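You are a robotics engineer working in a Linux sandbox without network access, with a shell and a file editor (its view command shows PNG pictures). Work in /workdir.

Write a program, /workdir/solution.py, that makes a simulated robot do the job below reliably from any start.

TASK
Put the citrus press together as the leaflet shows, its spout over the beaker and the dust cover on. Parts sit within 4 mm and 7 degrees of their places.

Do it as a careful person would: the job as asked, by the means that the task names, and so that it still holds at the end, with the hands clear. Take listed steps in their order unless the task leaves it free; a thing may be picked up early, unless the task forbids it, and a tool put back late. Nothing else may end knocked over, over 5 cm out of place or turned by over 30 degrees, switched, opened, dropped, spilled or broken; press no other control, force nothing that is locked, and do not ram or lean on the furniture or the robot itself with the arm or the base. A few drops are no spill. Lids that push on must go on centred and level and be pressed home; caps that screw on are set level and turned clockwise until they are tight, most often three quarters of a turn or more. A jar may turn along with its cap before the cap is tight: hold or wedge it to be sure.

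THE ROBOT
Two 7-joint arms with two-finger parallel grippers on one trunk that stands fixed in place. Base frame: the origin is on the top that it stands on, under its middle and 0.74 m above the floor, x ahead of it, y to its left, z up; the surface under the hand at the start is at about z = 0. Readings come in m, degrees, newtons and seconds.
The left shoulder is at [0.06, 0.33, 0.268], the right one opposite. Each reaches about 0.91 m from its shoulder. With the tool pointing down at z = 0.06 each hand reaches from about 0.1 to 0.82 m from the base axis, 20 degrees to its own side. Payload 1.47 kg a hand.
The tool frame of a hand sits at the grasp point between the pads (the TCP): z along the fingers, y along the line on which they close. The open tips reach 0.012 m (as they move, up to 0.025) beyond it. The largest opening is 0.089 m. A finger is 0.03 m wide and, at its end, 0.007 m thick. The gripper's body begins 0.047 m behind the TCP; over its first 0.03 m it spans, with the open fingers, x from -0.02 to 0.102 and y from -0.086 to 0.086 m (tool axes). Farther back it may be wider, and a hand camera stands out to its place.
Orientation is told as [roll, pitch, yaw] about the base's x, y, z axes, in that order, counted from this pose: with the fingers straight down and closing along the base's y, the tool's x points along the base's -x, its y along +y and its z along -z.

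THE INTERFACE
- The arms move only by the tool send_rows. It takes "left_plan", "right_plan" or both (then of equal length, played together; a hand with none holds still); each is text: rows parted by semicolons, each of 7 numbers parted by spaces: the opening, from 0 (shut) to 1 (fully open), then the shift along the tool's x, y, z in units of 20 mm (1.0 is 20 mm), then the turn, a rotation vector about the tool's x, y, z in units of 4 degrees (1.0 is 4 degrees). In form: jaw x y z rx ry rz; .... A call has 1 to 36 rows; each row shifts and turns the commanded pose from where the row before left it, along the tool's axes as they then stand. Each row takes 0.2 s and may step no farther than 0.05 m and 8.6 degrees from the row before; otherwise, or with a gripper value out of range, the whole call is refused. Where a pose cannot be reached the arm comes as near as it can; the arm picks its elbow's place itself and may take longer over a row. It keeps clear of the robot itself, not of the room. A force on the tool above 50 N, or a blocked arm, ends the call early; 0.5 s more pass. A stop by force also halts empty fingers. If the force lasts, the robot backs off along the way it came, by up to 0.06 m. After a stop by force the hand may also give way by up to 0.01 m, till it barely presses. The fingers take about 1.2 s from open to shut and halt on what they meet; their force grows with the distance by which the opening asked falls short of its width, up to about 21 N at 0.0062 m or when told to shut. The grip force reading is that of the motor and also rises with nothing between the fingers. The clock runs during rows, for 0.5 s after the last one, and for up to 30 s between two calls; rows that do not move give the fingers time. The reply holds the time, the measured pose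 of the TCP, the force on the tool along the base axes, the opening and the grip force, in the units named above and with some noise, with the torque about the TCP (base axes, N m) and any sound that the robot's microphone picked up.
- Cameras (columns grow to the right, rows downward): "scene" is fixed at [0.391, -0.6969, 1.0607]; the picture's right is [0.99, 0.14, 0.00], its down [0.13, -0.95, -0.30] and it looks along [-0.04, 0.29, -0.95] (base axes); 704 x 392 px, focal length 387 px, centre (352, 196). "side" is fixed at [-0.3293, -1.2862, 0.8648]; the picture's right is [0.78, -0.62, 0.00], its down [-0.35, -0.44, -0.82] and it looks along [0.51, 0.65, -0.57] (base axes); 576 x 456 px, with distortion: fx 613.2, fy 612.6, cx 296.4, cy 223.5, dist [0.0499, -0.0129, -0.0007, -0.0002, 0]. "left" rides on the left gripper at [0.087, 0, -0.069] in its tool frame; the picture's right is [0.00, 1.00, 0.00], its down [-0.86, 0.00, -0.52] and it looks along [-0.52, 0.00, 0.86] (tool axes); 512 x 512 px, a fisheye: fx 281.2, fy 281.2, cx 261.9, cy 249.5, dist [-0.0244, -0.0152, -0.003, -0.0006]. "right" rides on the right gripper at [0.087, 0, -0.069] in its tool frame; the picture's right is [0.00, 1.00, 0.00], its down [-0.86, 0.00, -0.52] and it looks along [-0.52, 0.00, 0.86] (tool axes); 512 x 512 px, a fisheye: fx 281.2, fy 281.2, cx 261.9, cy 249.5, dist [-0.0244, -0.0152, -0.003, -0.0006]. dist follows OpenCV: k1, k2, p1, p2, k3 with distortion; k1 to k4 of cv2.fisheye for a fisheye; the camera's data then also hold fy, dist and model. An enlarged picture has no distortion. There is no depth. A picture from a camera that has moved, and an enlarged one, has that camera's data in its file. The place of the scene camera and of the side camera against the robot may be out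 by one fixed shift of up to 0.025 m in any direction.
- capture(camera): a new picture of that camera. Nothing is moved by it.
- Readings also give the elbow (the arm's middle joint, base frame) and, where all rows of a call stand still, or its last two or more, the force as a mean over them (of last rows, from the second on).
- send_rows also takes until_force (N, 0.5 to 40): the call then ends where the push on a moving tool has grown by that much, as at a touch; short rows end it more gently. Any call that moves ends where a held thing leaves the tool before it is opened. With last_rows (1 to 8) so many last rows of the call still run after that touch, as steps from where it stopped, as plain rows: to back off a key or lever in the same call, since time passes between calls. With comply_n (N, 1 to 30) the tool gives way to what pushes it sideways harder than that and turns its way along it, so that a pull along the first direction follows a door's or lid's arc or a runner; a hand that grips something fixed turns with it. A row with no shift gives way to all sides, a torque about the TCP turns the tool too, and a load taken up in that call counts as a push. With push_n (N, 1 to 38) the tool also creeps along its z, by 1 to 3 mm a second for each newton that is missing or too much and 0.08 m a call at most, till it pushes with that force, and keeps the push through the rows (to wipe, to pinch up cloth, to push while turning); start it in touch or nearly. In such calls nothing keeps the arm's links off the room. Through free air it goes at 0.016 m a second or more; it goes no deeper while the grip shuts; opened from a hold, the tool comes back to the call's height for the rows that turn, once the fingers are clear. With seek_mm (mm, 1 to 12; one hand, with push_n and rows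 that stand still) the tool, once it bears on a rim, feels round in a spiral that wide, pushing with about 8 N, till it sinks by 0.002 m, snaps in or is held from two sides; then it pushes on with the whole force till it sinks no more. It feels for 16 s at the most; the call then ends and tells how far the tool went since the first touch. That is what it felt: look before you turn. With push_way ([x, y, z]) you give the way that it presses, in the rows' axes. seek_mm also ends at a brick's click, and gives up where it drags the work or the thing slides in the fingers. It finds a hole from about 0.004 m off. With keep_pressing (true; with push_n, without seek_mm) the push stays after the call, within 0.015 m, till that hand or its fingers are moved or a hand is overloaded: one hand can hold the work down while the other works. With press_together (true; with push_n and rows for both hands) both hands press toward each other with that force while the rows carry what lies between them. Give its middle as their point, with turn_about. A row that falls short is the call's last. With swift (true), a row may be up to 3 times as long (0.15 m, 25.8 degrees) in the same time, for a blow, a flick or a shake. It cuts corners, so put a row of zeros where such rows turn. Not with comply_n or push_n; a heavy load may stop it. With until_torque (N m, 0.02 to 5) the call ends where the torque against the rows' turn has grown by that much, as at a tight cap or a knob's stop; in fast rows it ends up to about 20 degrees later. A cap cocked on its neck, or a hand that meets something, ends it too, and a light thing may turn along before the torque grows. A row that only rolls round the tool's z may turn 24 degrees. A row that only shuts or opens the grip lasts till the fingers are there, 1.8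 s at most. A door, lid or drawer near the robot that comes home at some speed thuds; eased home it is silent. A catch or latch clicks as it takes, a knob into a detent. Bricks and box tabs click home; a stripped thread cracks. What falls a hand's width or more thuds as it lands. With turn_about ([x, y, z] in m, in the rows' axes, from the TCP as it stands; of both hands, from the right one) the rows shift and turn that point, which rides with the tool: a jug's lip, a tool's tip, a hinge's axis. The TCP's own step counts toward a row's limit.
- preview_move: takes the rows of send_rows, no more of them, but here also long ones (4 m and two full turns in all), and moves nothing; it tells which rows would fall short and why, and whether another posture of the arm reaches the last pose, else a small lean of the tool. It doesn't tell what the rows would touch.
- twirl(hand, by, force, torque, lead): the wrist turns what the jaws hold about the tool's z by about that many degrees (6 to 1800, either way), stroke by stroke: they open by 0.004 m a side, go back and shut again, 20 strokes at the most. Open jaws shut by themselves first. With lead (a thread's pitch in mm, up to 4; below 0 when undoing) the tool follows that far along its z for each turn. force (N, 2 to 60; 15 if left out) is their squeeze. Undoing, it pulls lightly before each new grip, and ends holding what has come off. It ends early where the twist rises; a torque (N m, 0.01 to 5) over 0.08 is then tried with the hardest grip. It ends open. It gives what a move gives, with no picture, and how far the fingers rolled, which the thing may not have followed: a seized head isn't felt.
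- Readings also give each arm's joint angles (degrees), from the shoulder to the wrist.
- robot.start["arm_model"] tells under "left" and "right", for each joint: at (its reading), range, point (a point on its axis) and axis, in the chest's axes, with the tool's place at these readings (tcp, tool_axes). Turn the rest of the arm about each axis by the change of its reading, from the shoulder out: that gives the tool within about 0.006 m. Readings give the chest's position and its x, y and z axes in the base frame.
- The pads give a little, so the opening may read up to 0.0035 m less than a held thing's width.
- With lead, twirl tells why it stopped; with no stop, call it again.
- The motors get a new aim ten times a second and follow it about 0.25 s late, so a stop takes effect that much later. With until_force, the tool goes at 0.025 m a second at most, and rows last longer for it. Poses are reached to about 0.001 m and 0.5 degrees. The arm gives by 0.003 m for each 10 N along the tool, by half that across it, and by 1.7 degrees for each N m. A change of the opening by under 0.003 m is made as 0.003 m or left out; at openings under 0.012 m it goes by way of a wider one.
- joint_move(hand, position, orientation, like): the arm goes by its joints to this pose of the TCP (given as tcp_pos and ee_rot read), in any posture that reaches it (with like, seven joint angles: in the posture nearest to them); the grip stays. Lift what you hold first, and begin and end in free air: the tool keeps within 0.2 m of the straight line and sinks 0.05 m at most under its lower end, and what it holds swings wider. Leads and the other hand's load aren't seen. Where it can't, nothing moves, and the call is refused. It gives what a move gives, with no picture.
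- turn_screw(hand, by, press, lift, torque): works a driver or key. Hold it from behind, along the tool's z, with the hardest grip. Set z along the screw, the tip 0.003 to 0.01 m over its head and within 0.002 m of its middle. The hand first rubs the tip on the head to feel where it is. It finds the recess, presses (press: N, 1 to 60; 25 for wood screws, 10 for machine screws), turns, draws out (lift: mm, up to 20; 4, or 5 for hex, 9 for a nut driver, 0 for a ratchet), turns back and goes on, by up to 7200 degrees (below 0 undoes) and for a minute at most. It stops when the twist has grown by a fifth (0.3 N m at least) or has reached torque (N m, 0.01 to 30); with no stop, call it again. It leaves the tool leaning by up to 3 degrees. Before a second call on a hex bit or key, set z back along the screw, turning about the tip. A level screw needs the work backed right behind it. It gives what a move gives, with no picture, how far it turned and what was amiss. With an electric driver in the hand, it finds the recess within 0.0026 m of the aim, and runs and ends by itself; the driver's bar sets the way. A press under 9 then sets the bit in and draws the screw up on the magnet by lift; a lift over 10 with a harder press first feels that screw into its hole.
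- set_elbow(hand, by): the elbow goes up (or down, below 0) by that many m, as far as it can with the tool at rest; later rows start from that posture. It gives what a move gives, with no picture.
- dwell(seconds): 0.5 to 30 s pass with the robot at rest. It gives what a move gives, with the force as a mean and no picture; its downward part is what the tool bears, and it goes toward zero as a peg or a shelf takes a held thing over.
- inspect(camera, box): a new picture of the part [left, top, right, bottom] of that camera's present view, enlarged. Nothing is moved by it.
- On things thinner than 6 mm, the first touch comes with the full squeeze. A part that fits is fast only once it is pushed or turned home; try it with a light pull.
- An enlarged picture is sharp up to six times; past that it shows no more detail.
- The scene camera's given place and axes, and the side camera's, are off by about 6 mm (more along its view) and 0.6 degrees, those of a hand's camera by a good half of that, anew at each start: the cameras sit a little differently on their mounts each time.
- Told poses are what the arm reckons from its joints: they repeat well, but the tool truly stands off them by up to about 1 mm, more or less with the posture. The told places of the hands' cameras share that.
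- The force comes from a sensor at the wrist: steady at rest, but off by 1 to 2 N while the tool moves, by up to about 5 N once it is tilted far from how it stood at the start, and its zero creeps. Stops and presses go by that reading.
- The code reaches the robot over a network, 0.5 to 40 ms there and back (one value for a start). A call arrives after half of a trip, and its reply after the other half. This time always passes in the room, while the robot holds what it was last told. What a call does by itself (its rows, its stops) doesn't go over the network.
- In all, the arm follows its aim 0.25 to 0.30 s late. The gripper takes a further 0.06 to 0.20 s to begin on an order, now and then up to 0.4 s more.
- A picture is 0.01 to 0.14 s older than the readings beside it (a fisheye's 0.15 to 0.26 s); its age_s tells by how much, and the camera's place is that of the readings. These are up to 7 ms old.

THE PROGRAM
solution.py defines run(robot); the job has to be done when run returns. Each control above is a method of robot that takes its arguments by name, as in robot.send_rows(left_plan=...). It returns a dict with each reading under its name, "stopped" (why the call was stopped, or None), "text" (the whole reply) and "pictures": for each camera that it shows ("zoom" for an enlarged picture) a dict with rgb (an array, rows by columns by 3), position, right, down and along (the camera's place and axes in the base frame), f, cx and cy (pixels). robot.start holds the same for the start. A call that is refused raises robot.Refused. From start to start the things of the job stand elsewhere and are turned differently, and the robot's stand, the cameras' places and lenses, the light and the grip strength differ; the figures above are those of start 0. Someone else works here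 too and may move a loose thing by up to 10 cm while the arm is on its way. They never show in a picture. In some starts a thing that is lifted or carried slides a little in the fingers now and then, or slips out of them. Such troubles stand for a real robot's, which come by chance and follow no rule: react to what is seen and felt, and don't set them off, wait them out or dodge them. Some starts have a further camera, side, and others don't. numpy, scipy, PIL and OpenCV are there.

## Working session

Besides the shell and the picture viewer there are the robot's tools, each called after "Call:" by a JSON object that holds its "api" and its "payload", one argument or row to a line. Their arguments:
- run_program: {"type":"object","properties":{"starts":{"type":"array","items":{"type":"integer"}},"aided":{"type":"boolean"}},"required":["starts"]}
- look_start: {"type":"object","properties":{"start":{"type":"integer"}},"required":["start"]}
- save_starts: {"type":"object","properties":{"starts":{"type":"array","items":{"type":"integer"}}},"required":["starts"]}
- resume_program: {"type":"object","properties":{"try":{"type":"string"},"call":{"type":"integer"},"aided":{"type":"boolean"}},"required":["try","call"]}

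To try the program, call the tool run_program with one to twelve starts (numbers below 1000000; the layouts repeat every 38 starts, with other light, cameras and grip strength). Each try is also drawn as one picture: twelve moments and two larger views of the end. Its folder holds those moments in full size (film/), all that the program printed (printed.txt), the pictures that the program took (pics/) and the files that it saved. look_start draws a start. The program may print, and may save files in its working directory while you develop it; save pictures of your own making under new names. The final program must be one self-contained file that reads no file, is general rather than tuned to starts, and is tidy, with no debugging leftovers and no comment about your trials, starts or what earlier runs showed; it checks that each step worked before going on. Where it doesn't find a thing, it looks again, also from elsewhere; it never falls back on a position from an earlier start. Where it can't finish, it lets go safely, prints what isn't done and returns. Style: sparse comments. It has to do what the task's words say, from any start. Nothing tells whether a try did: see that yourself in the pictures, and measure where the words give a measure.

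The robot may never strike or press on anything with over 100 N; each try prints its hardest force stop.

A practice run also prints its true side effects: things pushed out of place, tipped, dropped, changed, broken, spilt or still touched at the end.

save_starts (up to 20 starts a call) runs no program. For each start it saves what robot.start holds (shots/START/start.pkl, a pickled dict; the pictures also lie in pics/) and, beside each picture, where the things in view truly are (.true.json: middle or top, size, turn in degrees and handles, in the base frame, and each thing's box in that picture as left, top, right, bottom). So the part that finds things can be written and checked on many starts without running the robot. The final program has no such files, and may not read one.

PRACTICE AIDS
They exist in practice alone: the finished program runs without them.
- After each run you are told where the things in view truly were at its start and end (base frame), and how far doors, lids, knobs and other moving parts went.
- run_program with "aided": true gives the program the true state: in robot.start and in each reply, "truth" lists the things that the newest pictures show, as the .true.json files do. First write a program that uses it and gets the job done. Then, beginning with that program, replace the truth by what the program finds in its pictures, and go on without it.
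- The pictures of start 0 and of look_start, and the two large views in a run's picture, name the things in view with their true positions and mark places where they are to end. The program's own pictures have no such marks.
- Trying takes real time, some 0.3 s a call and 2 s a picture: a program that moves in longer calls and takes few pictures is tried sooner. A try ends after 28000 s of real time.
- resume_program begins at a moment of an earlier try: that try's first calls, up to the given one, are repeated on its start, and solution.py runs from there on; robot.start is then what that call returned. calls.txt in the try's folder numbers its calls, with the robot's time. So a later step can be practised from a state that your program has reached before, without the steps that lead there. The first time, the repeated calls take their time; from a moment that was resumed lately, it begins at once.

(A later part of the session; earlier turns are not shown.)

```bash
cd /workdir && ls -la . src dev runs && cat src/10_geom.py src/20_parts.py
```

```text
.:
total 60
drwxr-xr-x  9 agent agent  4096 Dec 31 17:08 .
drwxr-xr-x 22 root  root   4096 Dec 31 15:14 ..
drwxr-xr-x  2 agent agent  4096 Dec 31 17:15 dev
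drwxr-xr-x  2 agent agent  4096 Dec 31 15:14 pics
drwxr-xr-x  9 agent agent  4096 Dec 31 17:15 runs
drwxr-xr-x 22 agent agent  4096 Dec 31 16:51 shots
-rw-r--r--  1 agent agent 23281 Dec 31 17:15 solution.py
drwxr-xr-x  2 agent agent  4096 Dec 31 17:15 src
drwxr-xr-x  3 agent agent  4096 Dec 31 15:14 start0
drwxr-xr-x  2 agent agent  4096 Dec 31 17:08 tmp

dev:
total 56
drwxr-xr-x 2 agent agent 4096 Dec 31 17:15 .
drwxr-xr-x 9 agent agent 4096 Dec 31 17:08 ..
-rw-r--r-- 1 agent agent  507 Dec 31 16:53 e1.py
-rw-r--r-- 1 agent agent 1431 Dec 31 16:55 e2.py
-rw-r--r-- 1 agent agent 1937 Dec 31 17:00 e3.py
-rw-r--r-- 1 agent agent 1795 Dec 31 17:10 e4.py
-rw-r--r-- 1 agent agent 1472 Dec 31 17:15 e5.py
-rw-r--r-- 1 agent agent 1070 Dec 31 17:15 hook.py
-rw-r--r-- 1 agent agent 4297 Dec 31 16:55 lib0.py
-rw-r--r-- 1 agent agent 3439 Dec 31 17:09 measure.py
-rw-r--r-- 1 agent agent  591 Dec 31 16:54 mont.py
-rw-r--r-- 1 agent agent 2181 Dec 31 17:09 shapes0.py
-rw-r--r-- 1 agent agent  916 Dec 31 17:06 unproj.py

runs:
total 36
drwxr-xr-x 9 agent agent 4096 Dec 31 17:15 .
drwxr-xr-x 9 agent agent 4096 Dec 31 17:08 ..
drwxr-xr-x 4 agent agent 4096 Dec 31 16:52 002_start0
drwxr-xr-x 4 agent agent 4096 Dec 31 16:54 003_start0
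drwxr-xr-x 4 agent agent 4096 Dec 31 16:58 004_start12
drwxr-xr-x 4 agent agent 4096 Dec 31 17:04 005_start18
drwxr-xr-x 4 agent agent 4096 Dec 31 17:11 006_start9
drwxr-xr-x 4 agent agent 4096 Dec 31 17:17 007_start0
drwxr-xr-x 4 agent agent 4096 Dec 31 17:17 007_start5

src:
total 36
drwxr-xr-x 2 agent agent  4096 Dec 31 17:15 .
drwxr-xr-x 9 agent agent  4096 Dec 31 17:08 ..
-rw-r--r-- 1 agent agent 12543 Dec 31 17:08 10_geom.py
-rw-r--r-- 1 agent agent  1663 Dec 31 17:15 20_parts.py
-rw-r--r-- 1 agent agent  6533 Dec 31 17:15 40_arm.py
import math

import cv2
import numpy as np
from scipy.optimize import least_squares
from scipy.spatial.transform import Rotation

MM = 0.001


# ---------------------------------------------------------------- poses

def frame(x=0.0, y=0.0, z=0.0, yaw=0.0):
    c, s = math.cos(math.radians(yaw)), math.sin(math.radians(yaw))
    return np.array([[c, -s, 0, x], [s, c, 0, y], [0, 0, 1, z], [0, 0, 0, 1.0]])


def twist(v):
    """Pose from a shift (m) and a rotation vector (rad)."""
    T = np.eye(4)
    T[:3, :3] = cv2.Rodrigues(np.array(v[3:], float))[0]
    T[:3, 3] = v[:3]
    return T


def turn(axis, degrees):
    return twist([0, 0, 0, *(np.radians(degrees) * np.eye(3)['xyz'.index(axis)])])


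def inv(T):
    U = np.eye(4)
    U[:3, :3] = T[:3, :3].T
    U[:3, 3] = -T[:3, :3].T @ T[:3, 3]
    return U


def apply(T, P):
    return np.asarray(P) @ T[:3, :3].T + T[:3, 3]


def norm(v):
    return np.linalg.norm(v, axis=-1)


def wrap(a, period=360.0):
    return (a + period / 2) % period - period / 2


def yaw_of(T):
    return math.degrees(math.atan2(T[1, 0] - T[0, 1], T[0, 0] + T[1, 1]))


def tilt_of(T):
    return math.degrees(math.acos(np.clip(T[2, 2], -1, 1)))


def gap(A, B):
    """Distance (m) and angle (degrees) between two poses."""
    c = (np.trace(A[:3, :3].T @ B[:3, :3]) - 1) / 2
    return norm(A[:3, 3] - B[:3, 3]), math.degrees(math.acos(np.clip(c, -1, 1)))


# ---------------------------------------------------------------- shapes

class Shape:
    """Turned profiles (x, y, [(r, z), ...]) and tapered blocks (x, y, z0, z1, hx0, hy0, hx1, hy1), in mm.

    Blocks listed as marks are drawn but hide nothing."""

    def __init__(self, turned=(), blocks=(), marks=(), step=2.5):
        self.segments, self.planes, self.rings, lines = [], [], [], []
        for x, y, profile in turned:
            p = np.array(profile, float) * MM
            d = np.diff(p, axis=0)
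            n = np.column_stack([d[:, 1], -d[:, 0]]) / norm(d)[:, None]
            closed = np.allclose(p[0], p[-1])
            for i in range(len(d)):
                self.segments.append([x * MM, y * MM, *p[i], *p[i + 1], *n[i]])
                if p[i, 0] > 0 and (i or closed):
                    self.rings.append([x * MM, y * MM, *p[i], *n[i - 1], *n[i]])
        for k, (x, y, z0, z1, *half) in enumerate([*blocks, *marks]):
            half = (half * 2)[:4]
            signs = np.array([[1, 1], [-1, 1], [-1, -1], [1, -1]])
            lo = np.column_stack([signs * half[:2] + (x, y), [z0] * 4]) * MM
            hi = np.column_stack([signs * half[2:] + (x, y), [z1] * 4]) * MM
            lines += [(c[i - 1], c[i]) for c in (lo, hi) for i in range(4)] + list(zip(lo, hi))
            if k < len(blocks):
                n = np.cross(np.roll(lo, -1, 0) - lo, hi - lo)
                n = np.vstack([n / norm(n)[:, None], [0, 0, -1], [0, 0, 1]])
                self.planes.append(np.column_stack([n, (n * np.vstack([lo, lo[:1], hi[:1]])).sum(1)]))
        self.segments = np.array(self.segments).reshape(-1, 8)
        self.planes = np.array(self.planes).reshape(-1, 6, 4)
        self.step = step * MM
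        P, D, outline = [np.zeros((0, 3))], [np.zeros((0, 3))], [np.zeros((0, 2, 3))]
        for a, b in lines:
            if norm(b - a) > 2.5 * MM:
                p, d = self.along(a, b)
                P, D, outline = P + [p], D + [d], outline + [np.zeros((len(p), 2, 3))]
        for x, y, r, z, *n in self.rings:
            a = np.linspace(0, 2 * np.pi, int(np.clip(2 * np.pi * r / self.step, 16, 96)), endpoint=False)
            c, s, o = np.cos(a), np.sin(a), np.ones(len(a))
            P.append(np.column_stack([x + r * c, y + r * s, z * o]))
            D.append(np.column_stack([-s, c, 0 * o]))
            smooth = n[0] * n[2] + n[1] * n[3] > 0.85
            outline.append(smooth * np.stack([np.column_stack([u * c, u * s, v * o]) for u, v in (n[:2], n[2:])], 1))
        self.points, self.tangents, self.faces = np.vstack(P), np.vstack(D), np.vstack(outline)
        lo, hi = self.points.min(0), self.points.max(0)
        self.middle = (lo + hi) / 2
        self.radius = norm(self.points - self.middle).max()

    def along(self, a, b):
        n = int(np.clip(round(norm(b - a) / self.step), 2, 30))
        return a + np.outer((np.arange(n) + 0.5) / n, b - a), np.tile((b - a) / norm(b - a), (n, 1))

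    def edges(self, eye):
        """Points and directions of the creases and of the outline as seen from eye."""
        facing = (self.faces * (eye - self.points)[:, None]).sum(2)
        keep = facing[:, 0] * facing[:, 1] <= 0
        P, D = [self.points[keep]], [self.tangents[keep]]
        for x, y, r0, z0, r1, z1, nr, nz in self.segments:
            if abs(nr) < 0.05 or nr < 0 or abs(z1 - z0) < 2.5 * MM:
                continue
            c = (r0 - nz / nr * (eye[2] - z0)) / max(math.hypot(eye[0] - x, eye[1] - y), 1e-6)
            if abs(c) < 1:
                for side in (-1, 1):
                    a = math.atan2(eye[1] - y, eye[0] - x) + side * math.acos(c)
                    ends = [np.array([x + r * math.cos(a), y + r * math.sin(a), z]) for r, z in ((r0, z0), (r1, z1))]
                    p, d = self.along(*ends)
                    P, D = P + [p], D + [d]
        return np.vstack(P), np.vstack(D)

    def cast(self, eye, rays):
        """Distance from eye along each unit ray to the first surface."""
        best = np.full(len(rays), np.inf)
        to = self.middle - eye
        near = np.flatnonzero(to @ to - (rays @ to) ** 2 < self.radius ** 2)
        d = rays[near]
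        dx, dy, dz = d.T[:, :, None]
        hits = [np.full((len(d), 1), np.inf)]
        with np.errstate(all='ignore'):
            if len(self.segments):
                x, y, r0, z0, r1, z1 = self.segments.T[:6]
                ox, oy, flat = eye[0] - x, eye[1] - y, z0 == z1
                t = (z0 - eye[2]) / dz
                r = np.hypot(ox + t * dx, oy + t * dy)
                hits.append(np.where(flat & ((r - r0) * (r - r1) <= 0), t, np.inf))
                k = (r1 - r0) / (z1 - z0)
                e = r0 + k * (eye[2] - z0)
                a, b = dx * dx + dy * dy - (k * dz) ** 2, ox * dx + oy * dy - e * k * dz
                root = np.sqrt(b * b - a * (ox * ox + oy * oy - e * e))
                for t in ((-b - root) / a, (-b + root) / a):
                    z = eye[2] + t * dz
                    hits.append(np.where(~flat & ((z - z0) * (z - z1) <= 0), t, np.inf))
            if len(self.planes):
                slope = np.einsum('ni,bfi->nbf', d, self.planes[..., :3]) + 1e-12
                t = (self.planes[..., 3] - self.planes[..., :3] @ eye) / slope
                enter, leave = np.where(slope < 0, t, -np.inf).max(2), np.where(slope > 0, t, np.inf).min(2)
                hits.append(np.where(enter < leave, enter, np.inf))
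        t = np.hstack(hits)
        best[near] = np.where(t > 0, t, np.inf).min(1)
        return best


def depth_to(bodies, eye, rays):
    """Distance along rays (base frame) to the nearest of the (shape, pose) bodies."""
    best = np.full(len(rays), np.inf)
    for shape, T in bodies:
        best = np.minimum(best, shape.cast(apply(inv(T), eye), rays @ T[:3, :3]))
    return best


# ---------------------------------------------------------------- pictures

class View:
    def __init__(self, picture, mount=np.eye(4)):
        self.rgb = np.ascontiguousarray(picture['rgb'])
        self.h, self.w = self.rgb.shape[:2]
        self.told = np.eye(4)
        self.told[:3] = np.column_stack([picture[k] for k in ('right', 'down', 'along', 'position')])
        u, _, vt = np.linalg.svd(self.told[:3, :3])
        self.told[:3, :3] = u @ vt
        self.f = np.array([picture['f'], picture.get('fy', picture['f'])])
        self.centre = np.array([picture['cx'], picture['cy']]) - PIXEL_MIDDLE
        self.fisheye = picture.get('model') == 'fisheye'
        self.k = list(picture['dist']) if picture.get('dist') is not None else [0.0] * 4
        self.fields = {}
        self.set_mount(mount)

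    def set_mount(self, mount):
        self.pose = self.told @ mount
        self.eye = self.pose[:3, 3]

    def project(self, P):
        q = (np.asarray(P) - self.eye) @ self.pose[:3, :3]
        r = np.hypot(q[..., 0], q[..., 1]) + 1e-12
        if self.fisheye:
            a = np.minimum(np.arctan2(r, q[..., 2]), 1.45)
            s = a * (1 + sum(k * a ** (2 * i + 2) for i, k in enumerate(self.k)))
        else:
            a = np.minimum(r / np.maximum(q[..., 2], 1e-6), 1.5 if self.k[0] else 50)
            s = a * (1 + self.k[0] * a ** 2 + self.k[1] * a ** 4)
        return q[..., :2] * (s / r)[..., None] * self.f + self.centre

    def rays(self, uv):
        q = (np.asarray(uv, float) - self.centre) / self.f
        s = norm(q) + 1e-12
        a = s.copy()
        for _ in range(8):
            a = s / np.maximum(1 + sum(k * a ** (2 * i + 2) for i, k in enumerate(self.k[:4 if self.fisheye else 2])), 0.7)
        a = a if self.fisheye else np.arctan(a)
        d = np.concatenate([q * (np.sin(a) / s)[..., None], np.cos(a)[..., None]], -1)
        return d @ self.pose[:3, :3].T

    def on_plane(self, uv, z):
        d = self.rays(uv)
        return self.eye + d * ((z - self.eye[2]) / np.minimum(d[..., 2], -0.02))[..., None]

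    def inside(self, uv, margin=3):
        ok = (uv.min(-1) >= margin) & (uv[..., 0] < self.w - 1 - margin) & (uv[..., 1] < self.h - 1 - margin)
        return ok & (norm(uv - self.centre) < 0.54 * self.w - margin) if self.fisheye else ok

    def scale(self, P):
        """Pixels a metre at P."""
        return self.f[0] / norm(np.asarray(P) - self.eye)

    def gradients(self):
        if 'g' not in self.fields:
            g = cv2.GaussianBlur(np.log(self.rgb.astype(np.float32) + 25), (0, 0), 0.9)
            gx, gy = (cv2.Sobel(g, cv2.CV_32F, *d, scale=0.125) for d in ((1, 0), (0, 1)))
            self.fields['g'] = gx, gy, float(np.median(np.sqrt((gx * gx + gy * gy).sum(2))[::3, ::3])) + 0.002
        return self.fields['g']

    def grain(self, blur):
        """Edge direction as a doubled angle, its length saturating with contrast."""
        key = round(2 * math.log2(max(blur, 0.7)))
        if key not in self.fields:
            gx, gy, noise = self.gradients()
            xx, yy, xy = (gx * gx).sum(2), (gy * gy).sum(2), (gx * gy).sum(2)
            field = np.dstack([xx - yy, 2 * xy]) / (xx + yy + (4 * noise) ** 2)[..., None]
            self.fields[key] = cv2.GaussianBlur(field, (0, 0), 2 ** (key / 2))
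        return self.fields[key]

    def sample(self, image, uv):
        flat = uv.reshape(-1, 2).astype(np.float32)
        n = len(flat)
        grid = np.resize(flat, (max(1, -(-n // 1024)), 1024, 2)) if n else np.zeros((1, 1, 2), np.float32)
        out = cv2.remap(image, grid, None, cv2.INTER_LINEAR)
        return out.reshape(-1, *image.shape[2:])[:n].reshape(*uv.shape[:-1], *image.shape[2:])

    def visible_edges(self, shape, T, hiding=()):
        """The shape's edge points and directions (own frame) that this view can see."""
        P, D = shape.edges(apply(inv(T), self.eye))
        W = apply(T, P)
        keep = self.inside(self.project(W)) & (W[:, 2] > -2 * MM)
        P, D, W = P[keep], D[keep], W[keep]
        dist = norm(W - self.eye)
        keep = depth_to([(shape, T), *hiding], self.eye, (W - self.eye) / dist[:, None]) > dist - 0.4 * MM
        return P[keep], D[keep]

    def normals(self, T, P, D):
        uv = self.project(apply(T, P))
        t = self.project(apply(T, P + 0.2 * MM * D)) - uv
        return uv, np.column_stack([-t[:, 1], t[:, 0]]) / (norm(t)[:, None] + 1e-9)

    def match(self, uv, n, reach):
        """For each point the likeliest edge along its normal: offset in pixels and weight."""
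        gx, gy, noise = self.gradients()
        s = np.arange(-math.ceil(reach) - 1, math.ceil(reach) + 2)
        at = uv[:, None] + s[None, :, None] * n[:, None]
        x, y, nx, ny = self.sample(gx, at), self.sample(gy, at), n[:, :1, None], n[:, 1:, None]
        e, cross = norm(x * nx + y * ny), norm(y * nx - x * ny)
        a, m, b = e[:, :-2], e[:, 1:-1], e[:, 2:]
        offset = s[1:-1] + np.clip(0.5 * (a - b) / np.minimum(a - 2 * m + b, -1e-9), -0.5, 0.5)
        good = (m >= a) & (m > b) & (m > 2 * noise) & (cross[:, 1:-1] < 0.5 * m) & (abs(offset) < reach)
        strength = good * m / (m + 6 * noise)
        pick = np.arange(len(uv)), (strength * np.exp(-2 * (offset / reach) ** 2)).argmax(1)
        return offset[pick], strength[pick]


PIXEL_MIDDLE = 0.5


# ---------------------------------------------------------------- the kit

def dome(*profile):
    return 0, 0, [(0, 0), *profile]


SHAPES = {
    'base': Shape(
        [dome((62, 0), (62, 10), (61, 10), (61, 91), (61.1, 91), (61.1, 95), (30, 95), (30, 101), (28, 103), (0, 103)),
         (0, -102, [(0, 0), (40, 0), (40, 12), (37, 12), (35.8, 10), (35.8, 5), (0, 5)])],
        [(0, 0, 103, 111.5, 4, 4), (0, 0, 111.5, 113, 4, 4, 2.5, 2.5), (14.2, -55.7, 95, 102, 3, 3),
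         (-14.2, -55.7, 95, 102, 3, 3)]),
    'dish': Shape([dome((35, 0), (35, 19), (31, 19), (31, 4), (0, 4))]),
    'beaker': Shape([dome((28, 0), (28.6, 64.5), (27.1, 66), (25.4, 66), (25, 4), (0, 4))]),
    'spindle': Shape([dome((9, 0), (9, 30), (8, 31), (0, 31))],
                     [(0, 0, 31, 51.5, 5, 5), (0, 0, 51.5, 53, 5, 5, 3.5, 3.5)], step=1.5),
    'bowl': Shape([(0, 0, [(10, 9), (62, 9), (62, 45), (58, 45), (58, 13), (14.5, 13), (14.5, 31), (10, 31), (10, 9)])],
                  [(0, -80.5, 3, 6, 9.9, 19.5), (8.4, -80.5, 6, 16.5, 1.5, 19.5), (-8.4, -80.5, 6, 16.5, 1.5, 19.5)]),
    'strainer': Shape([(0, 0, [(10.3, 0), (56, 0), (56, 28.5), (54.7, 30), (52, 30), (52, 4), (10.3, 4), (10.3, 0)])]),
    'paddle': Shape([dome((13, 0), (13, 12), (0, 12))], [(0, 0, 0.5, 11.4, 46, 2)], [(0, 0, 12, 12, 5.4, 5.4)], step=1.8),
    'small cone': Shape([dome((24, 0), (24, 3), (20, 3), (20, 13), (17.6, 20), (11.5, 30), (2, 38), (0, 38))]),
    'large cone': Shape([dome((28.5, 0), (28.5, 13), (24.4, 24), (16.5, 36), (1, 48), (0, 48))]),
    'cover': Shape([dome((61.5, 0), (61.5, 42), (43, 65), (11, 65), (11, 70), (12.8, 70), (12.8, 85), (11.8, 86), (0, 86))]),
}
```

```bash
cd /workdir && cat src/40_arm.py dev/hook.py dev/e5.py dev/mont.py && cat dev/measure.py
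```

```text
# ---------------------------------------------------------------- the arms

SIDES = ('left', 'right')
SHOULDER = {'left': np.array([0.06, 0.33, 0.268]), 'right': np.array([0.06, -0.33, 0.268])}
OUTWARD = {'left': 1, 'right': -1}
UPPER_ARM, FOREARM, WRIST_OFFSET, HAND_LENGTH = 0.2977, 0.3511, 0.076, 0.247
FULL_OPENING = 0.0888
DOWN = np.diag([-1.0, 1, -1, 1])


class Trouble(Exception):
    pass


def tool(x, y, z, yaw, lean=0.0):
    """A pose with the fingers down; a positive lean raises the camera."""
    return frame(x, y, z, yaw) @ DOWN @ turn('y', lean)


def lifted(T, dz):
    return frame(z=dz) @ T


def heading(T):
    return math.degrees(math.atan2(-T[0, 1], T[1, 1]))


def bearing(side, T):
    """Distance and direction of the tool from the shoulder, and the wrist's turn (0 to 360) against that."""
    d = T[:2, 3] - SHOULDER[side][:2]
    azimuth = math.degrees(math.atan2(d[1], d[0]))
    return norm(d), azimuth, (heading(T) - azimuth) % 360


def around(side, r, azimuth, z, wrist, lean=0.0):
    x, y = SHOULDER[side][:2] + r * np.array([math.cos(math.radians(azimuth)), math.sin(math.radians(azimuth))])
    return tool(x, y, z, azimuth + wrist, lean)


def wrist_centre(side, T):
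    """The wrist's centre as seen from the shoulder, for an arm that lies in an upright plane."""
    p = T[:3, 3] - HAND_LENGTH * T[:3, 2] - SHOULDER[side]
    out = np.array([p[0], p[1], 0])
    out = out - T[:3, 2] * (out @ T[:3, 2])
    return p - WRIST_OFFSET * out / (norm(out) + 1e-9)


def plain_posture(side, T):
    w = wrist_centre(side, T)
    d = np.clip(norm(w), 0.14, 0.647)
    inner = math.acos((UPPER_ARM ** 2 + d * d - FOREARM ** 2) / (2 * UPPER_ARM * d))
    j2 = math.degrees(math.atan2(norm(w[:2]), w[2]) - inner) - 10.2
    j4 = math.degrees(math.acos((d * d - UPPER_ARM ** 2 - FOREARM ** 2) / (2 * UPPER_ARM * FOREARM))) + 22.9
    azimuth = math.degrees(math.atan2(w[1], w[0]))
    j7 = (heading(T) - azimuth) % 360 - 180
    return [round(v, 1) for v in (-OUTWARD[side] * azimuth, j2, 0, j4, 0, 180 - j2 - j4, OUTWARD[side] * j7)]


def between(A, B, s):
    T = A @ twist([0, 0, 0, *(s * Rotation.from_matrix(A[:3, :3].T @ B[:3, :3]).as_rotvec())])
    T[:3, 3] = A[:3, 3] + s * (B[:3, 3] - A[:3, 3])
    return T


def sweep(side, A, B):
    """Poses from A to B that go round the shoulder and keep the wrist within its range."""
    ends = [np.array([*bearing(side, T)[:2], T[2, 3], bearing(side, T)[2]]) for T in (A, B)]
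    leans = [inv(around(side, *e)) @ T for e, T in zip(ends, (A, B))]
    d = ends[1] - ends[0]
    n = int(max(abs(d[1]) / 10, abs(d[3]) / 30, abs(d[0]) / 0.08, gap(*leans)[1] / 15)) + 1
    return [around(side, *(ends[0] + d * i / n)) @ between(*leans, i / n) for i in range(1, n + 1)]


class Arm:
    def __init__(self, robot, side):
        self.robot, self.side = robot, side
        self.reading = robot.start
        self.opening = FULL_OPENING
        self.mount = np.eye(4)
        self.lens = robot.start['pictures'][side]
        self.camera = inv(self.pose) @ View(self.lens).told

    def read(self, name):
        return np.array(self.reading[self.side + '_' + name], float)

    @property
    def pose(self):
        T = frame(*self.read('tcp_pos'))
        T[:3, :3] = Rotation.from_euler('xyz', self.read('ee_rot'), degrees=True).as_matrix() @ DOWN[:3, :3]
        return T

    @property
    def width(self):
        return float(self.read('gripper_width'))

    def rows(self, poses, step, spin):
        rows, T = [], self.pose
        for goal in poses:
            d, a = gap(T, goal)
            n = max(1, math.ceil(d / step), math.ceil(a / spin))
            line = [between(T, goal, i / n) for i in range(n + 1)]
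            for A, B in zip(line, line[1:]):
                D = inv(A) @ B
                rows.append([*(D[:3, 3] / 0.02), *(Rotation.from_matrix(D[:3, :3]).as_rotvec(degrees=True) / 4)])
            T = goal
        return rows

    def plan(self, rows, opening):
        jaw = min(1.0, opening / FULL_OPENING)
        return {self.side + '_plan': '; '.join(' '.join('%.4f' % v for v in (jaw, *row)) for row in rows)}

    def send(self, rows, **options):
        for i in range(0, len(rows), 36):
            self.reading = self.robot.send_rows(**self.plan(rows[i:i + 36], self.opening), **options)
            if self.reading['stopped']:
                break
        return self.reading['stopped']

    def move(self, poses, step=0.035, spin=8.0, **options):
        return self.send(self.rows(poses, step, spin) + ([] if options else [[0] * 6] * 2), **options)

    def can_follow(self, poses, opening=None):
        rows = self.rows(poses, 10, 100)
        opening = self.opening if opening is None else opening
        try:
            return 'every row is in reach' in self.robot.preview_move(**self.plan(rows, opening))['text']
        except self.robot.Refused:
            return False

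    def swing(self, T):
        """Go to T by the joints, into the plain posture."""
        angles = Rotation.from_matrix(T[:3, :3] @ DOWN[:3, :3]).as_euler('xyz', degrees=True)
        try:
            self.reading = self.robot.joint_move(hand=self.side, position=[float(v) for v in T[:3, 3]],
                                                 orientation=[float(v) for v in angles],
                                                 like=plain_posture(self.side, T))
        except self.robot.Refused:
            return False
        return gap(self.pose, T)[0] < 0.01

    def wait(self, seconds=0.5):
        self.reading = self.robot.send_rows(**self.plan([[0] * 6] * max(1, round(seconds / 0.2)), self.opening))

    def set_opening(self, opening):
        self.opening = min(opening, FULL_OPENING)
        self.send([[0] * 6])

    def picture(self):
        return View(self.robot.capture(camera=self.side)['pictures'][self.side], self.mount)

    def close_up(self, points, margin=0.012):
        """An enlarged picture that holds the given points."""
        eye = View(self.lens)
        eye.told = self.pose @ self.camera
        eye.set_mount(self.mount)
        uv = eye.project(points)
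        middle = (uv.min(0) + uv.max(0)) / 2
        half = np.ptp(uv, axis=0).max() / 2 + margin * eye.scale(np.mean(points, 0))
        half = np.clip(half, eye.w / 12, eye.w / 3)
        middle = np.clip(middle, half, np.array([eye.w, eye.h]) - half)
        box = [int(round(v)) for v in (*(middle - half), *(middle + half))]
        return View(self.robot.inspect(camera=self.side, box=box)['pictures']['zoom'], self.mount)

import pickle as _pk, os as _os, time as _time
class Spy:
    def __init__(s,robot,keep=True):
        s._r=robot; s.start=robot.start; s.Refused=robot.Refused; s.truth={t['name']:t for t in robot.start.get('truth',[])}; s.n=0; s.last=robot.start; s.keep=keep; s.tag=''
    def __getattr__(s,name):
        f=getattr(s._r,name)
        def g(**kw):
            r=f(**kw); s.n+=1
            for t in r.get('truth',[]): s.truth[t['name']]=t
            if 'left_tcp_pos' in r: s.last=r
            if r.get('pictures') and s.keep:
                for k,p in r['pictures'].items():
                    q=dict(p); q['png']=cv2.imencode('.png',p['rgb'])[1]; del q['rgb']
                    _pk.dump(dict(pic=q,cam=kw.get('camera'),truth=dict(s.truth),tag=s.tag,reading={a:b for a,b in s.last.items() if a.startswith(('left_','right_'))}),open('v%04d.pkl'%s.n,'wb'))
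            if r.get('stopped'): print('   [%d t=%s] %s STOP %s'%(s.n,r.get('t'),name,r['stopped']))
            if 'heard' in r: print('   [%d] heard'%s.n,r['heard'])
            return r
        return g
def run(robot):
    robot=Spy(robot); A={s:Arm(robot,s) for s in SIDES}
    def sw(a,T,tag=''):
        t=robot.last['t']; ok=a.swing(T); print(a.side,tag,ok,round(robot.last['t']-t,1),a.read('joint angles'),plain_posture(a.side,T),np.round(gap(a.pose,T),4)); a.wait(0.2)
    park=lambda a: sw(a,around(a.side,0.4,OUTWARD[a.side]*90,0.35,180),'park')
    for a in A.values(): a.move([lifted(a.pose,0.38-a.pose[2,3])])
    park(A['right'])
    tb=robot.truth['citrus press base']; B=frame(*tb['centre'][:2],0,tb['yaw'])@frame(0,0.04)
    for side in SIDES:
        a=A[side]; o=OUTWARD[side]
        for r,az,wr in ((0.30,-55*o,180),(0.28,0,180),(0.28,55*o,180)):
            if side=='left' and az>0: continue
            sw(a,around(side,r,az,0.36,wr,20)); robot.tag='survey'; a.picture()
        r,az,_=bearing(side,B)
        for wr,z,back,lean in ((180,0.2,0.0,0),(90,0.3,0.0,10),(90,0.19,0.03,0),(270,0.19,0.03,0),(270,0.3,0.0,10)):
            T=tool(*B[:2,3],z,az+wr,lean)@frame(-back)
            if (T@frame(0.11))[0,3]>0.58: T=tool(*B[:2,3],max(z,0.28),az+wr,lean)@frame(-back)
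            if wr==180: sw(a,lifted(T,0.32-T[2,3])); a.move([T])
            else: a.move(sweep(side,a.pose,T))
            robot.tag='calib'; a.close_up(apply(B,SHAPES['base'].points))
            robot.tag='fingers'
        a.move([lifted(a.pose,0.05)])
        sw(a,around(side,0.35,-30*o,0.3,180))
        a.close_up(apply(a.pose,[[0,-0.06,0.01],[0,0.06,-0.02]]))
        park(a)
import sys
from PIL import Image, ImageDraw
def mont(files,out,cols=3,size=None):
    ims=[Image.open(f).convert('RGB') for f in files]
    if size: 
        for im in ims: im.thumbnail((size,size))
    w=max(i.width for i in ims); h=max(i.height for i in ims)
    W=Image.new('RGB',(w*cols,h*((len(ims)+cols-1)//cols)))
    for k,(im,f) in enumerate(zip(ims,files)):
        ImageDraw.Draw(im).text((3,3),f.split('/')[-1][:-4],fill='yellow'); W.paste(im,((k%cols)*w,(k//cols)*h))
    W.save(out)
if __name__=='__main__':
    mont(sys.argv[4:],sys.argv[1],int(sys.argv[2]),int(sys.argv[3]))
import sys,pickle,glob
exec(open('src/10_geom.py').read()); exec(open('dev/shapes0.py').read())
np.set_printoptions(precision=2,suppress=True,linewidth=200)
d='runs/004_start12/'
ba=frame(0.384,0.113,0,-89)@frame(0,0.04); bo=frame(0.494,0.297,0,-149)@frame(0,0.019)
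POSE=dict(sc=frame(.218,-.264),lc=frame(.238,-.154),pa=frame(.242,-.036,0,-3),be=frame(.416,-.271),cg=frame(.416,-.071),ba=ba,di=frame(.165,.092),sp=frame(.211,.223,0,-174),st=frame(.289,.371),bo=bo)
FILES={k:[k+str(i) for i in range(3)] for k in POSE}; FILES['cg']=['co0','co1','co2']; FILES['ba']+=['bt0','bt1','bt2','tr0','tr1','tr2']
FIX=dict(sc=[0,6],lc=[0,4],pa=[0,1,3],be=[1,2],cg=[0,5],ba=[0,17],di=[0,1],sp=[0,5],st=[1,4],bo=[1,2])
def coarse(v,sh,T):
    P,D=v.visible_edges(sh,T); uv,n=v.normals(T,P,D); w=np.column_stack([n[:,0]**2-n[:,1]**2,2*n[:,0]*n[:,1]])
    s=np.arange(-40,41,1.); g=np.stack(np.meshgrid(s,s),-1).reshape(-1,2)
    sc=(v.sample(v.grain(1.5),uv[None]+g[:,None])*w).sum((1,2)); b=g[sc.argmax()]
    dist=norm(apply(T,sh.middle)-v.eye)
    v.set_mount(twist([-b[0]*dist/v.f[0],-b[1]*dist/v.f[1],0,0,0,0])); return np.array([-b[0]*dist/v.f[0],-b[1]*dist/v.f[1],0])
def draw(v,sh,T):
    im=v.rgb.copy(); P,D=v.visible_edges(sh,T)
    for u in v.project(apply(T,P)): cv2.circle(im,(int(round(u[0]*16)),int(round(u[1]*16))),14,(255,0,255),-1,cv2.LINE_AA,4)
    return im
for k in sys.argv[1:]:
    V=[View(pickle.load(open(d+f+'.pkl','rb'))) for f in FILES[k]]
    p=np.array(P0[k],float); T=POSE[k]; sh=Shape(**G[k](p))
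    Z=0.0067 if k in('ba','di','sp','st','bo') else -0.0005
    for v in V: v.told=v.told@twist([0,0,Z,0,0,0]); v.set_mount(np.eye(4))
    offs=np.array([coarse(v,sh,T) for v in V]); dy=0.
    for reach in (10,8,6,5,4,3,3,2.5,2,2):
        sh=Shape(**G[k](p)); Ty=T@frame(yaw=dy); rows=[];res=[];W=[]
        for i,v in enumerate(V):
            v.set_mount(twist([*offs[i],0,0,0]))
            P,D=v.visible_edges(sh,Ty); uv,n=v.normals(Ty,P,D); o,w=v.match(uv,n,reach)
            J=np.zeros((len(P),len(p)+3*len(V)+1))
            eye=apply(inv(Ty),v.eye); PA,_=sh.edges(eye); idx=np.array([np.argmin(norm(PA-q)) for q in P])
            for j in range(len(p)):
                for e in (0.01,-0.01):
                    q=p.copy(); q[j]+=e; PB,_=Shape(**G[k](q)).edges(eye)
                    if len(PB)==len(PA) and norm(PB-PA).max()<0.001: J[:,j]=((v.project(apply(Ty,PB[idx]))-uv)*n).sum(1)/e; break
            J[:,-1]=((v.project(apply(Ty@frame(yaw=0.01),P))-uv)*n).sum(1)/0.01
            for j in range(3):
                e=offs[i].copy(); e[j]+=1e-5; v.set_mount(twist([*e,0,0,0])); J[:,len(p)+3*i+j]=((v.project(apply(Ty,P))-uv)*n).sum(1)/0.01
            v.set_mount(twist([*offs[i],0,0,0]))
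            rows.append(J); res.append(o); W.append(w/(1+(o/(0.4*reach))**2))
        J=np.vstack(rows); r=np.concatenate(res); w=np.concatenate(W)
        lam=np.r_[np.full(len(p),1.0),np.tile([.01,.01,.3],len(V)),1.]; lam[FIX[k]]=1e5; cur=np.r_[p-P0[k],offs.ravel()*1000,dy]
        x=np.linalg.solve(J.T@(J*w[:,None])+np.diag(lam),J.T@(w*r)-lam*cur)
        p+=x[:len(p)]; offs+=x[len(p):-1].reshape(-1,3)/1000; dy+=x[-1]
    print(k,p,'\n   yaw',round(dy,2),'offs',(offs*1000).ravel(),'rms',np.sqrt((w*r*r).sum()/w.sum()).round(2))
    sh=Shape(**G[k](p)); ims=[draw(v,sh,T@frame(yaw=dy)) for v in V]
    cv2.imwrite('tmp/fit_%s.png'%k,np.vstack([np.hstack(ims[i:i+3]) for i in range(0,len(ims),3)])[...,::-1])
```

```bash
cd /workdir && cat > dev/pk2png.py <<'E'
import sys,pickle,glob,cv2,numpy as np
def load(f):
    d=pickle.load(open(f,'rb')); p=d['pic']; p['rgb']=cv2.imdecode(p['png'],1); return d
if __name__=='__main__':
    out,cols,size=sys.argv[1],int(sys.argv[2]),int(sys.argv[3]); ims=[]
    for f in sys.argv[4:]:
        d=load(f); im=d['pic']['rgb']; k=size/max(im.shape[:2]); im=cv2.resize(im,None,fx=k,fy=k,interpolation=cv2.INTER_AREA); c=np.zeros((size,size,3),np.uint8); c[:im.shape[0],:im.shape[1]]=im
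        cv2.putText(c,f.split('/')[-1][:-4]+' '+str(d['cam'])+' '+d['tag'],(3,12),0,0.45,(255,255,0),1); ims.append(c)
    while len(ims)%cols: ims.append(ims[0]*0)
    cv2.imwrite(out,np.vstack([np.hstack(ims[i:i+cols]) for i in range(0,len(ims),cols)])[...,::-1])
E
python dev/pk2png.py tmp/a.png 4 400 runs/007_start5/v*.pkl; ls runs/007_start5 runs/007_start5/pics pics; cat runs/007_start5/printed.txt | head -40
```

```text
pics:

runs/007_start5:
calls.txt
film
film.png
pics
printed.txt
solution.py
v0007.pkl
v0010.pkl
v0014.pkl
v0016.pkl
v0018.pkl
v0020.pkl
v0022.pkl
v0026.pkl
v0031.pkl
v0034.pkl
v0037.pkl
v0041.pkl
v0043.pkl
v0045.pkl
v0047.pkl
v0049.pkl
v0053.pkl

runs/007_start5/pics:
000_left.json
000_left.png
000_right.json
000_right.png
000_scene.json
000_scene.png
000_side.json
000_side.png
008_left.json
008_left.png
012_left.json
012_left.png
017_zoom.json
017_zoom.png
020_zoom.json
020_zoom.png
022_zoom.json
022_zoom.png
025_zoom.json
025_zoom.png
027_zoom.json
027_zoom.png
032_zoom.json
032_zoom.png
038_right.json
038_right.png
041_right.json
041_right.png
045_right.json
045_right.png
050_zoom.json
050_zoom.png
052_zoom.json
052_zoom.png
055_zoom.json
055_zoom.png
058_zoom.json
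058_zoom.png
060_zoom.json
060_zoom.png
065_zoom.json
065_zoom.png
right park True 3.6 [-86.8 -15.2  -2.9 112.7  -0.6  82.5   0.6] [-90.0, -15.1, 0, 112.5, 0, 82.6, -0.0] [0.0011 0.245 ]
left  True 3.2 [ 36.5 -53.2  11.  141.7  13.   71.5 -12.6] [55.0, -52.0, 0, 142.2, 0, 89.9, 0.0] [0.0004 0.2585]
left  True 2.1 [ 17.5 -57.4  -9.4 143.5 -12.3  74.1  12.5] [0.0, -56.4, 0, 143.9, 0, 92.5, 0.0] [0.0011 0.1919]
left  True 2.2 [ 37.1 -27.1   1.  127.6   0.5  79.5  -0.4] [38.5, -26.9, 0, 127.4, 0, 79.6, 0.0] [0.0014 0.2676]
left  True 2.5 [ 31.1 -25.4  -0.9 129.6  -0.4  75.7   0.4] [30.0, -25.2, 0, 129.3, 0, 75.9, 0.0] [0.0004 0.2236]
left park True 3.2 [-86.7 -15.1  -2.8 112.5  -0.8  82.6   0.7] [-90.0, -15.1, 0, 112.5, 0, 82.6, 0.0] [0.0006 0.1732]
right  True 3.1 [ 36.5 -53.4  11.1 141.9  13.   71.3 -12.4] [55.0, -52.0, 0, 142.2, 0, 89.9, 0.0] [0.0007 0.1906]
right  True 1.3 [ 17.5 -57.6 -10.  143.7 -12.1  73.7  12. ] [-0.0, -56.4, 0, 143.9, 0, 92.5, -0.0] [0.0007 0.3906]
right  True 2.6 [-71.4 -57.1   9.  143.5  11.5  73.8 -11.3] [-55.0, -56.4, 0, 143.9, 0, 92.5, -0.0] [0.0005 0.2236]
right  True 3.3 [56.5  8.3  3.1 91.8 -0.4 79.8  0.3] [59.2, 8.3, 0, 91.6, 0, 80.0, 0.0] [0.0005 0.2004]
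right  True 2.6 [ 2.940e+01 -2.530e+01  5.000e-01  1.295e+02  2.000e-01  7.570e+01
 -1.000e-01] [30.0, -25.2, 0, 129.3, 0, 75.9, -0.0] [0.0007 0.1   ]
right park True 3.1 [-86.8 -15.   -2.7 112.4  -0.8  82.7   0.6] [-90.0, -15.1, 0, 112.5, 0, 82.6, -0.0] [0.0005 0.1733]
```

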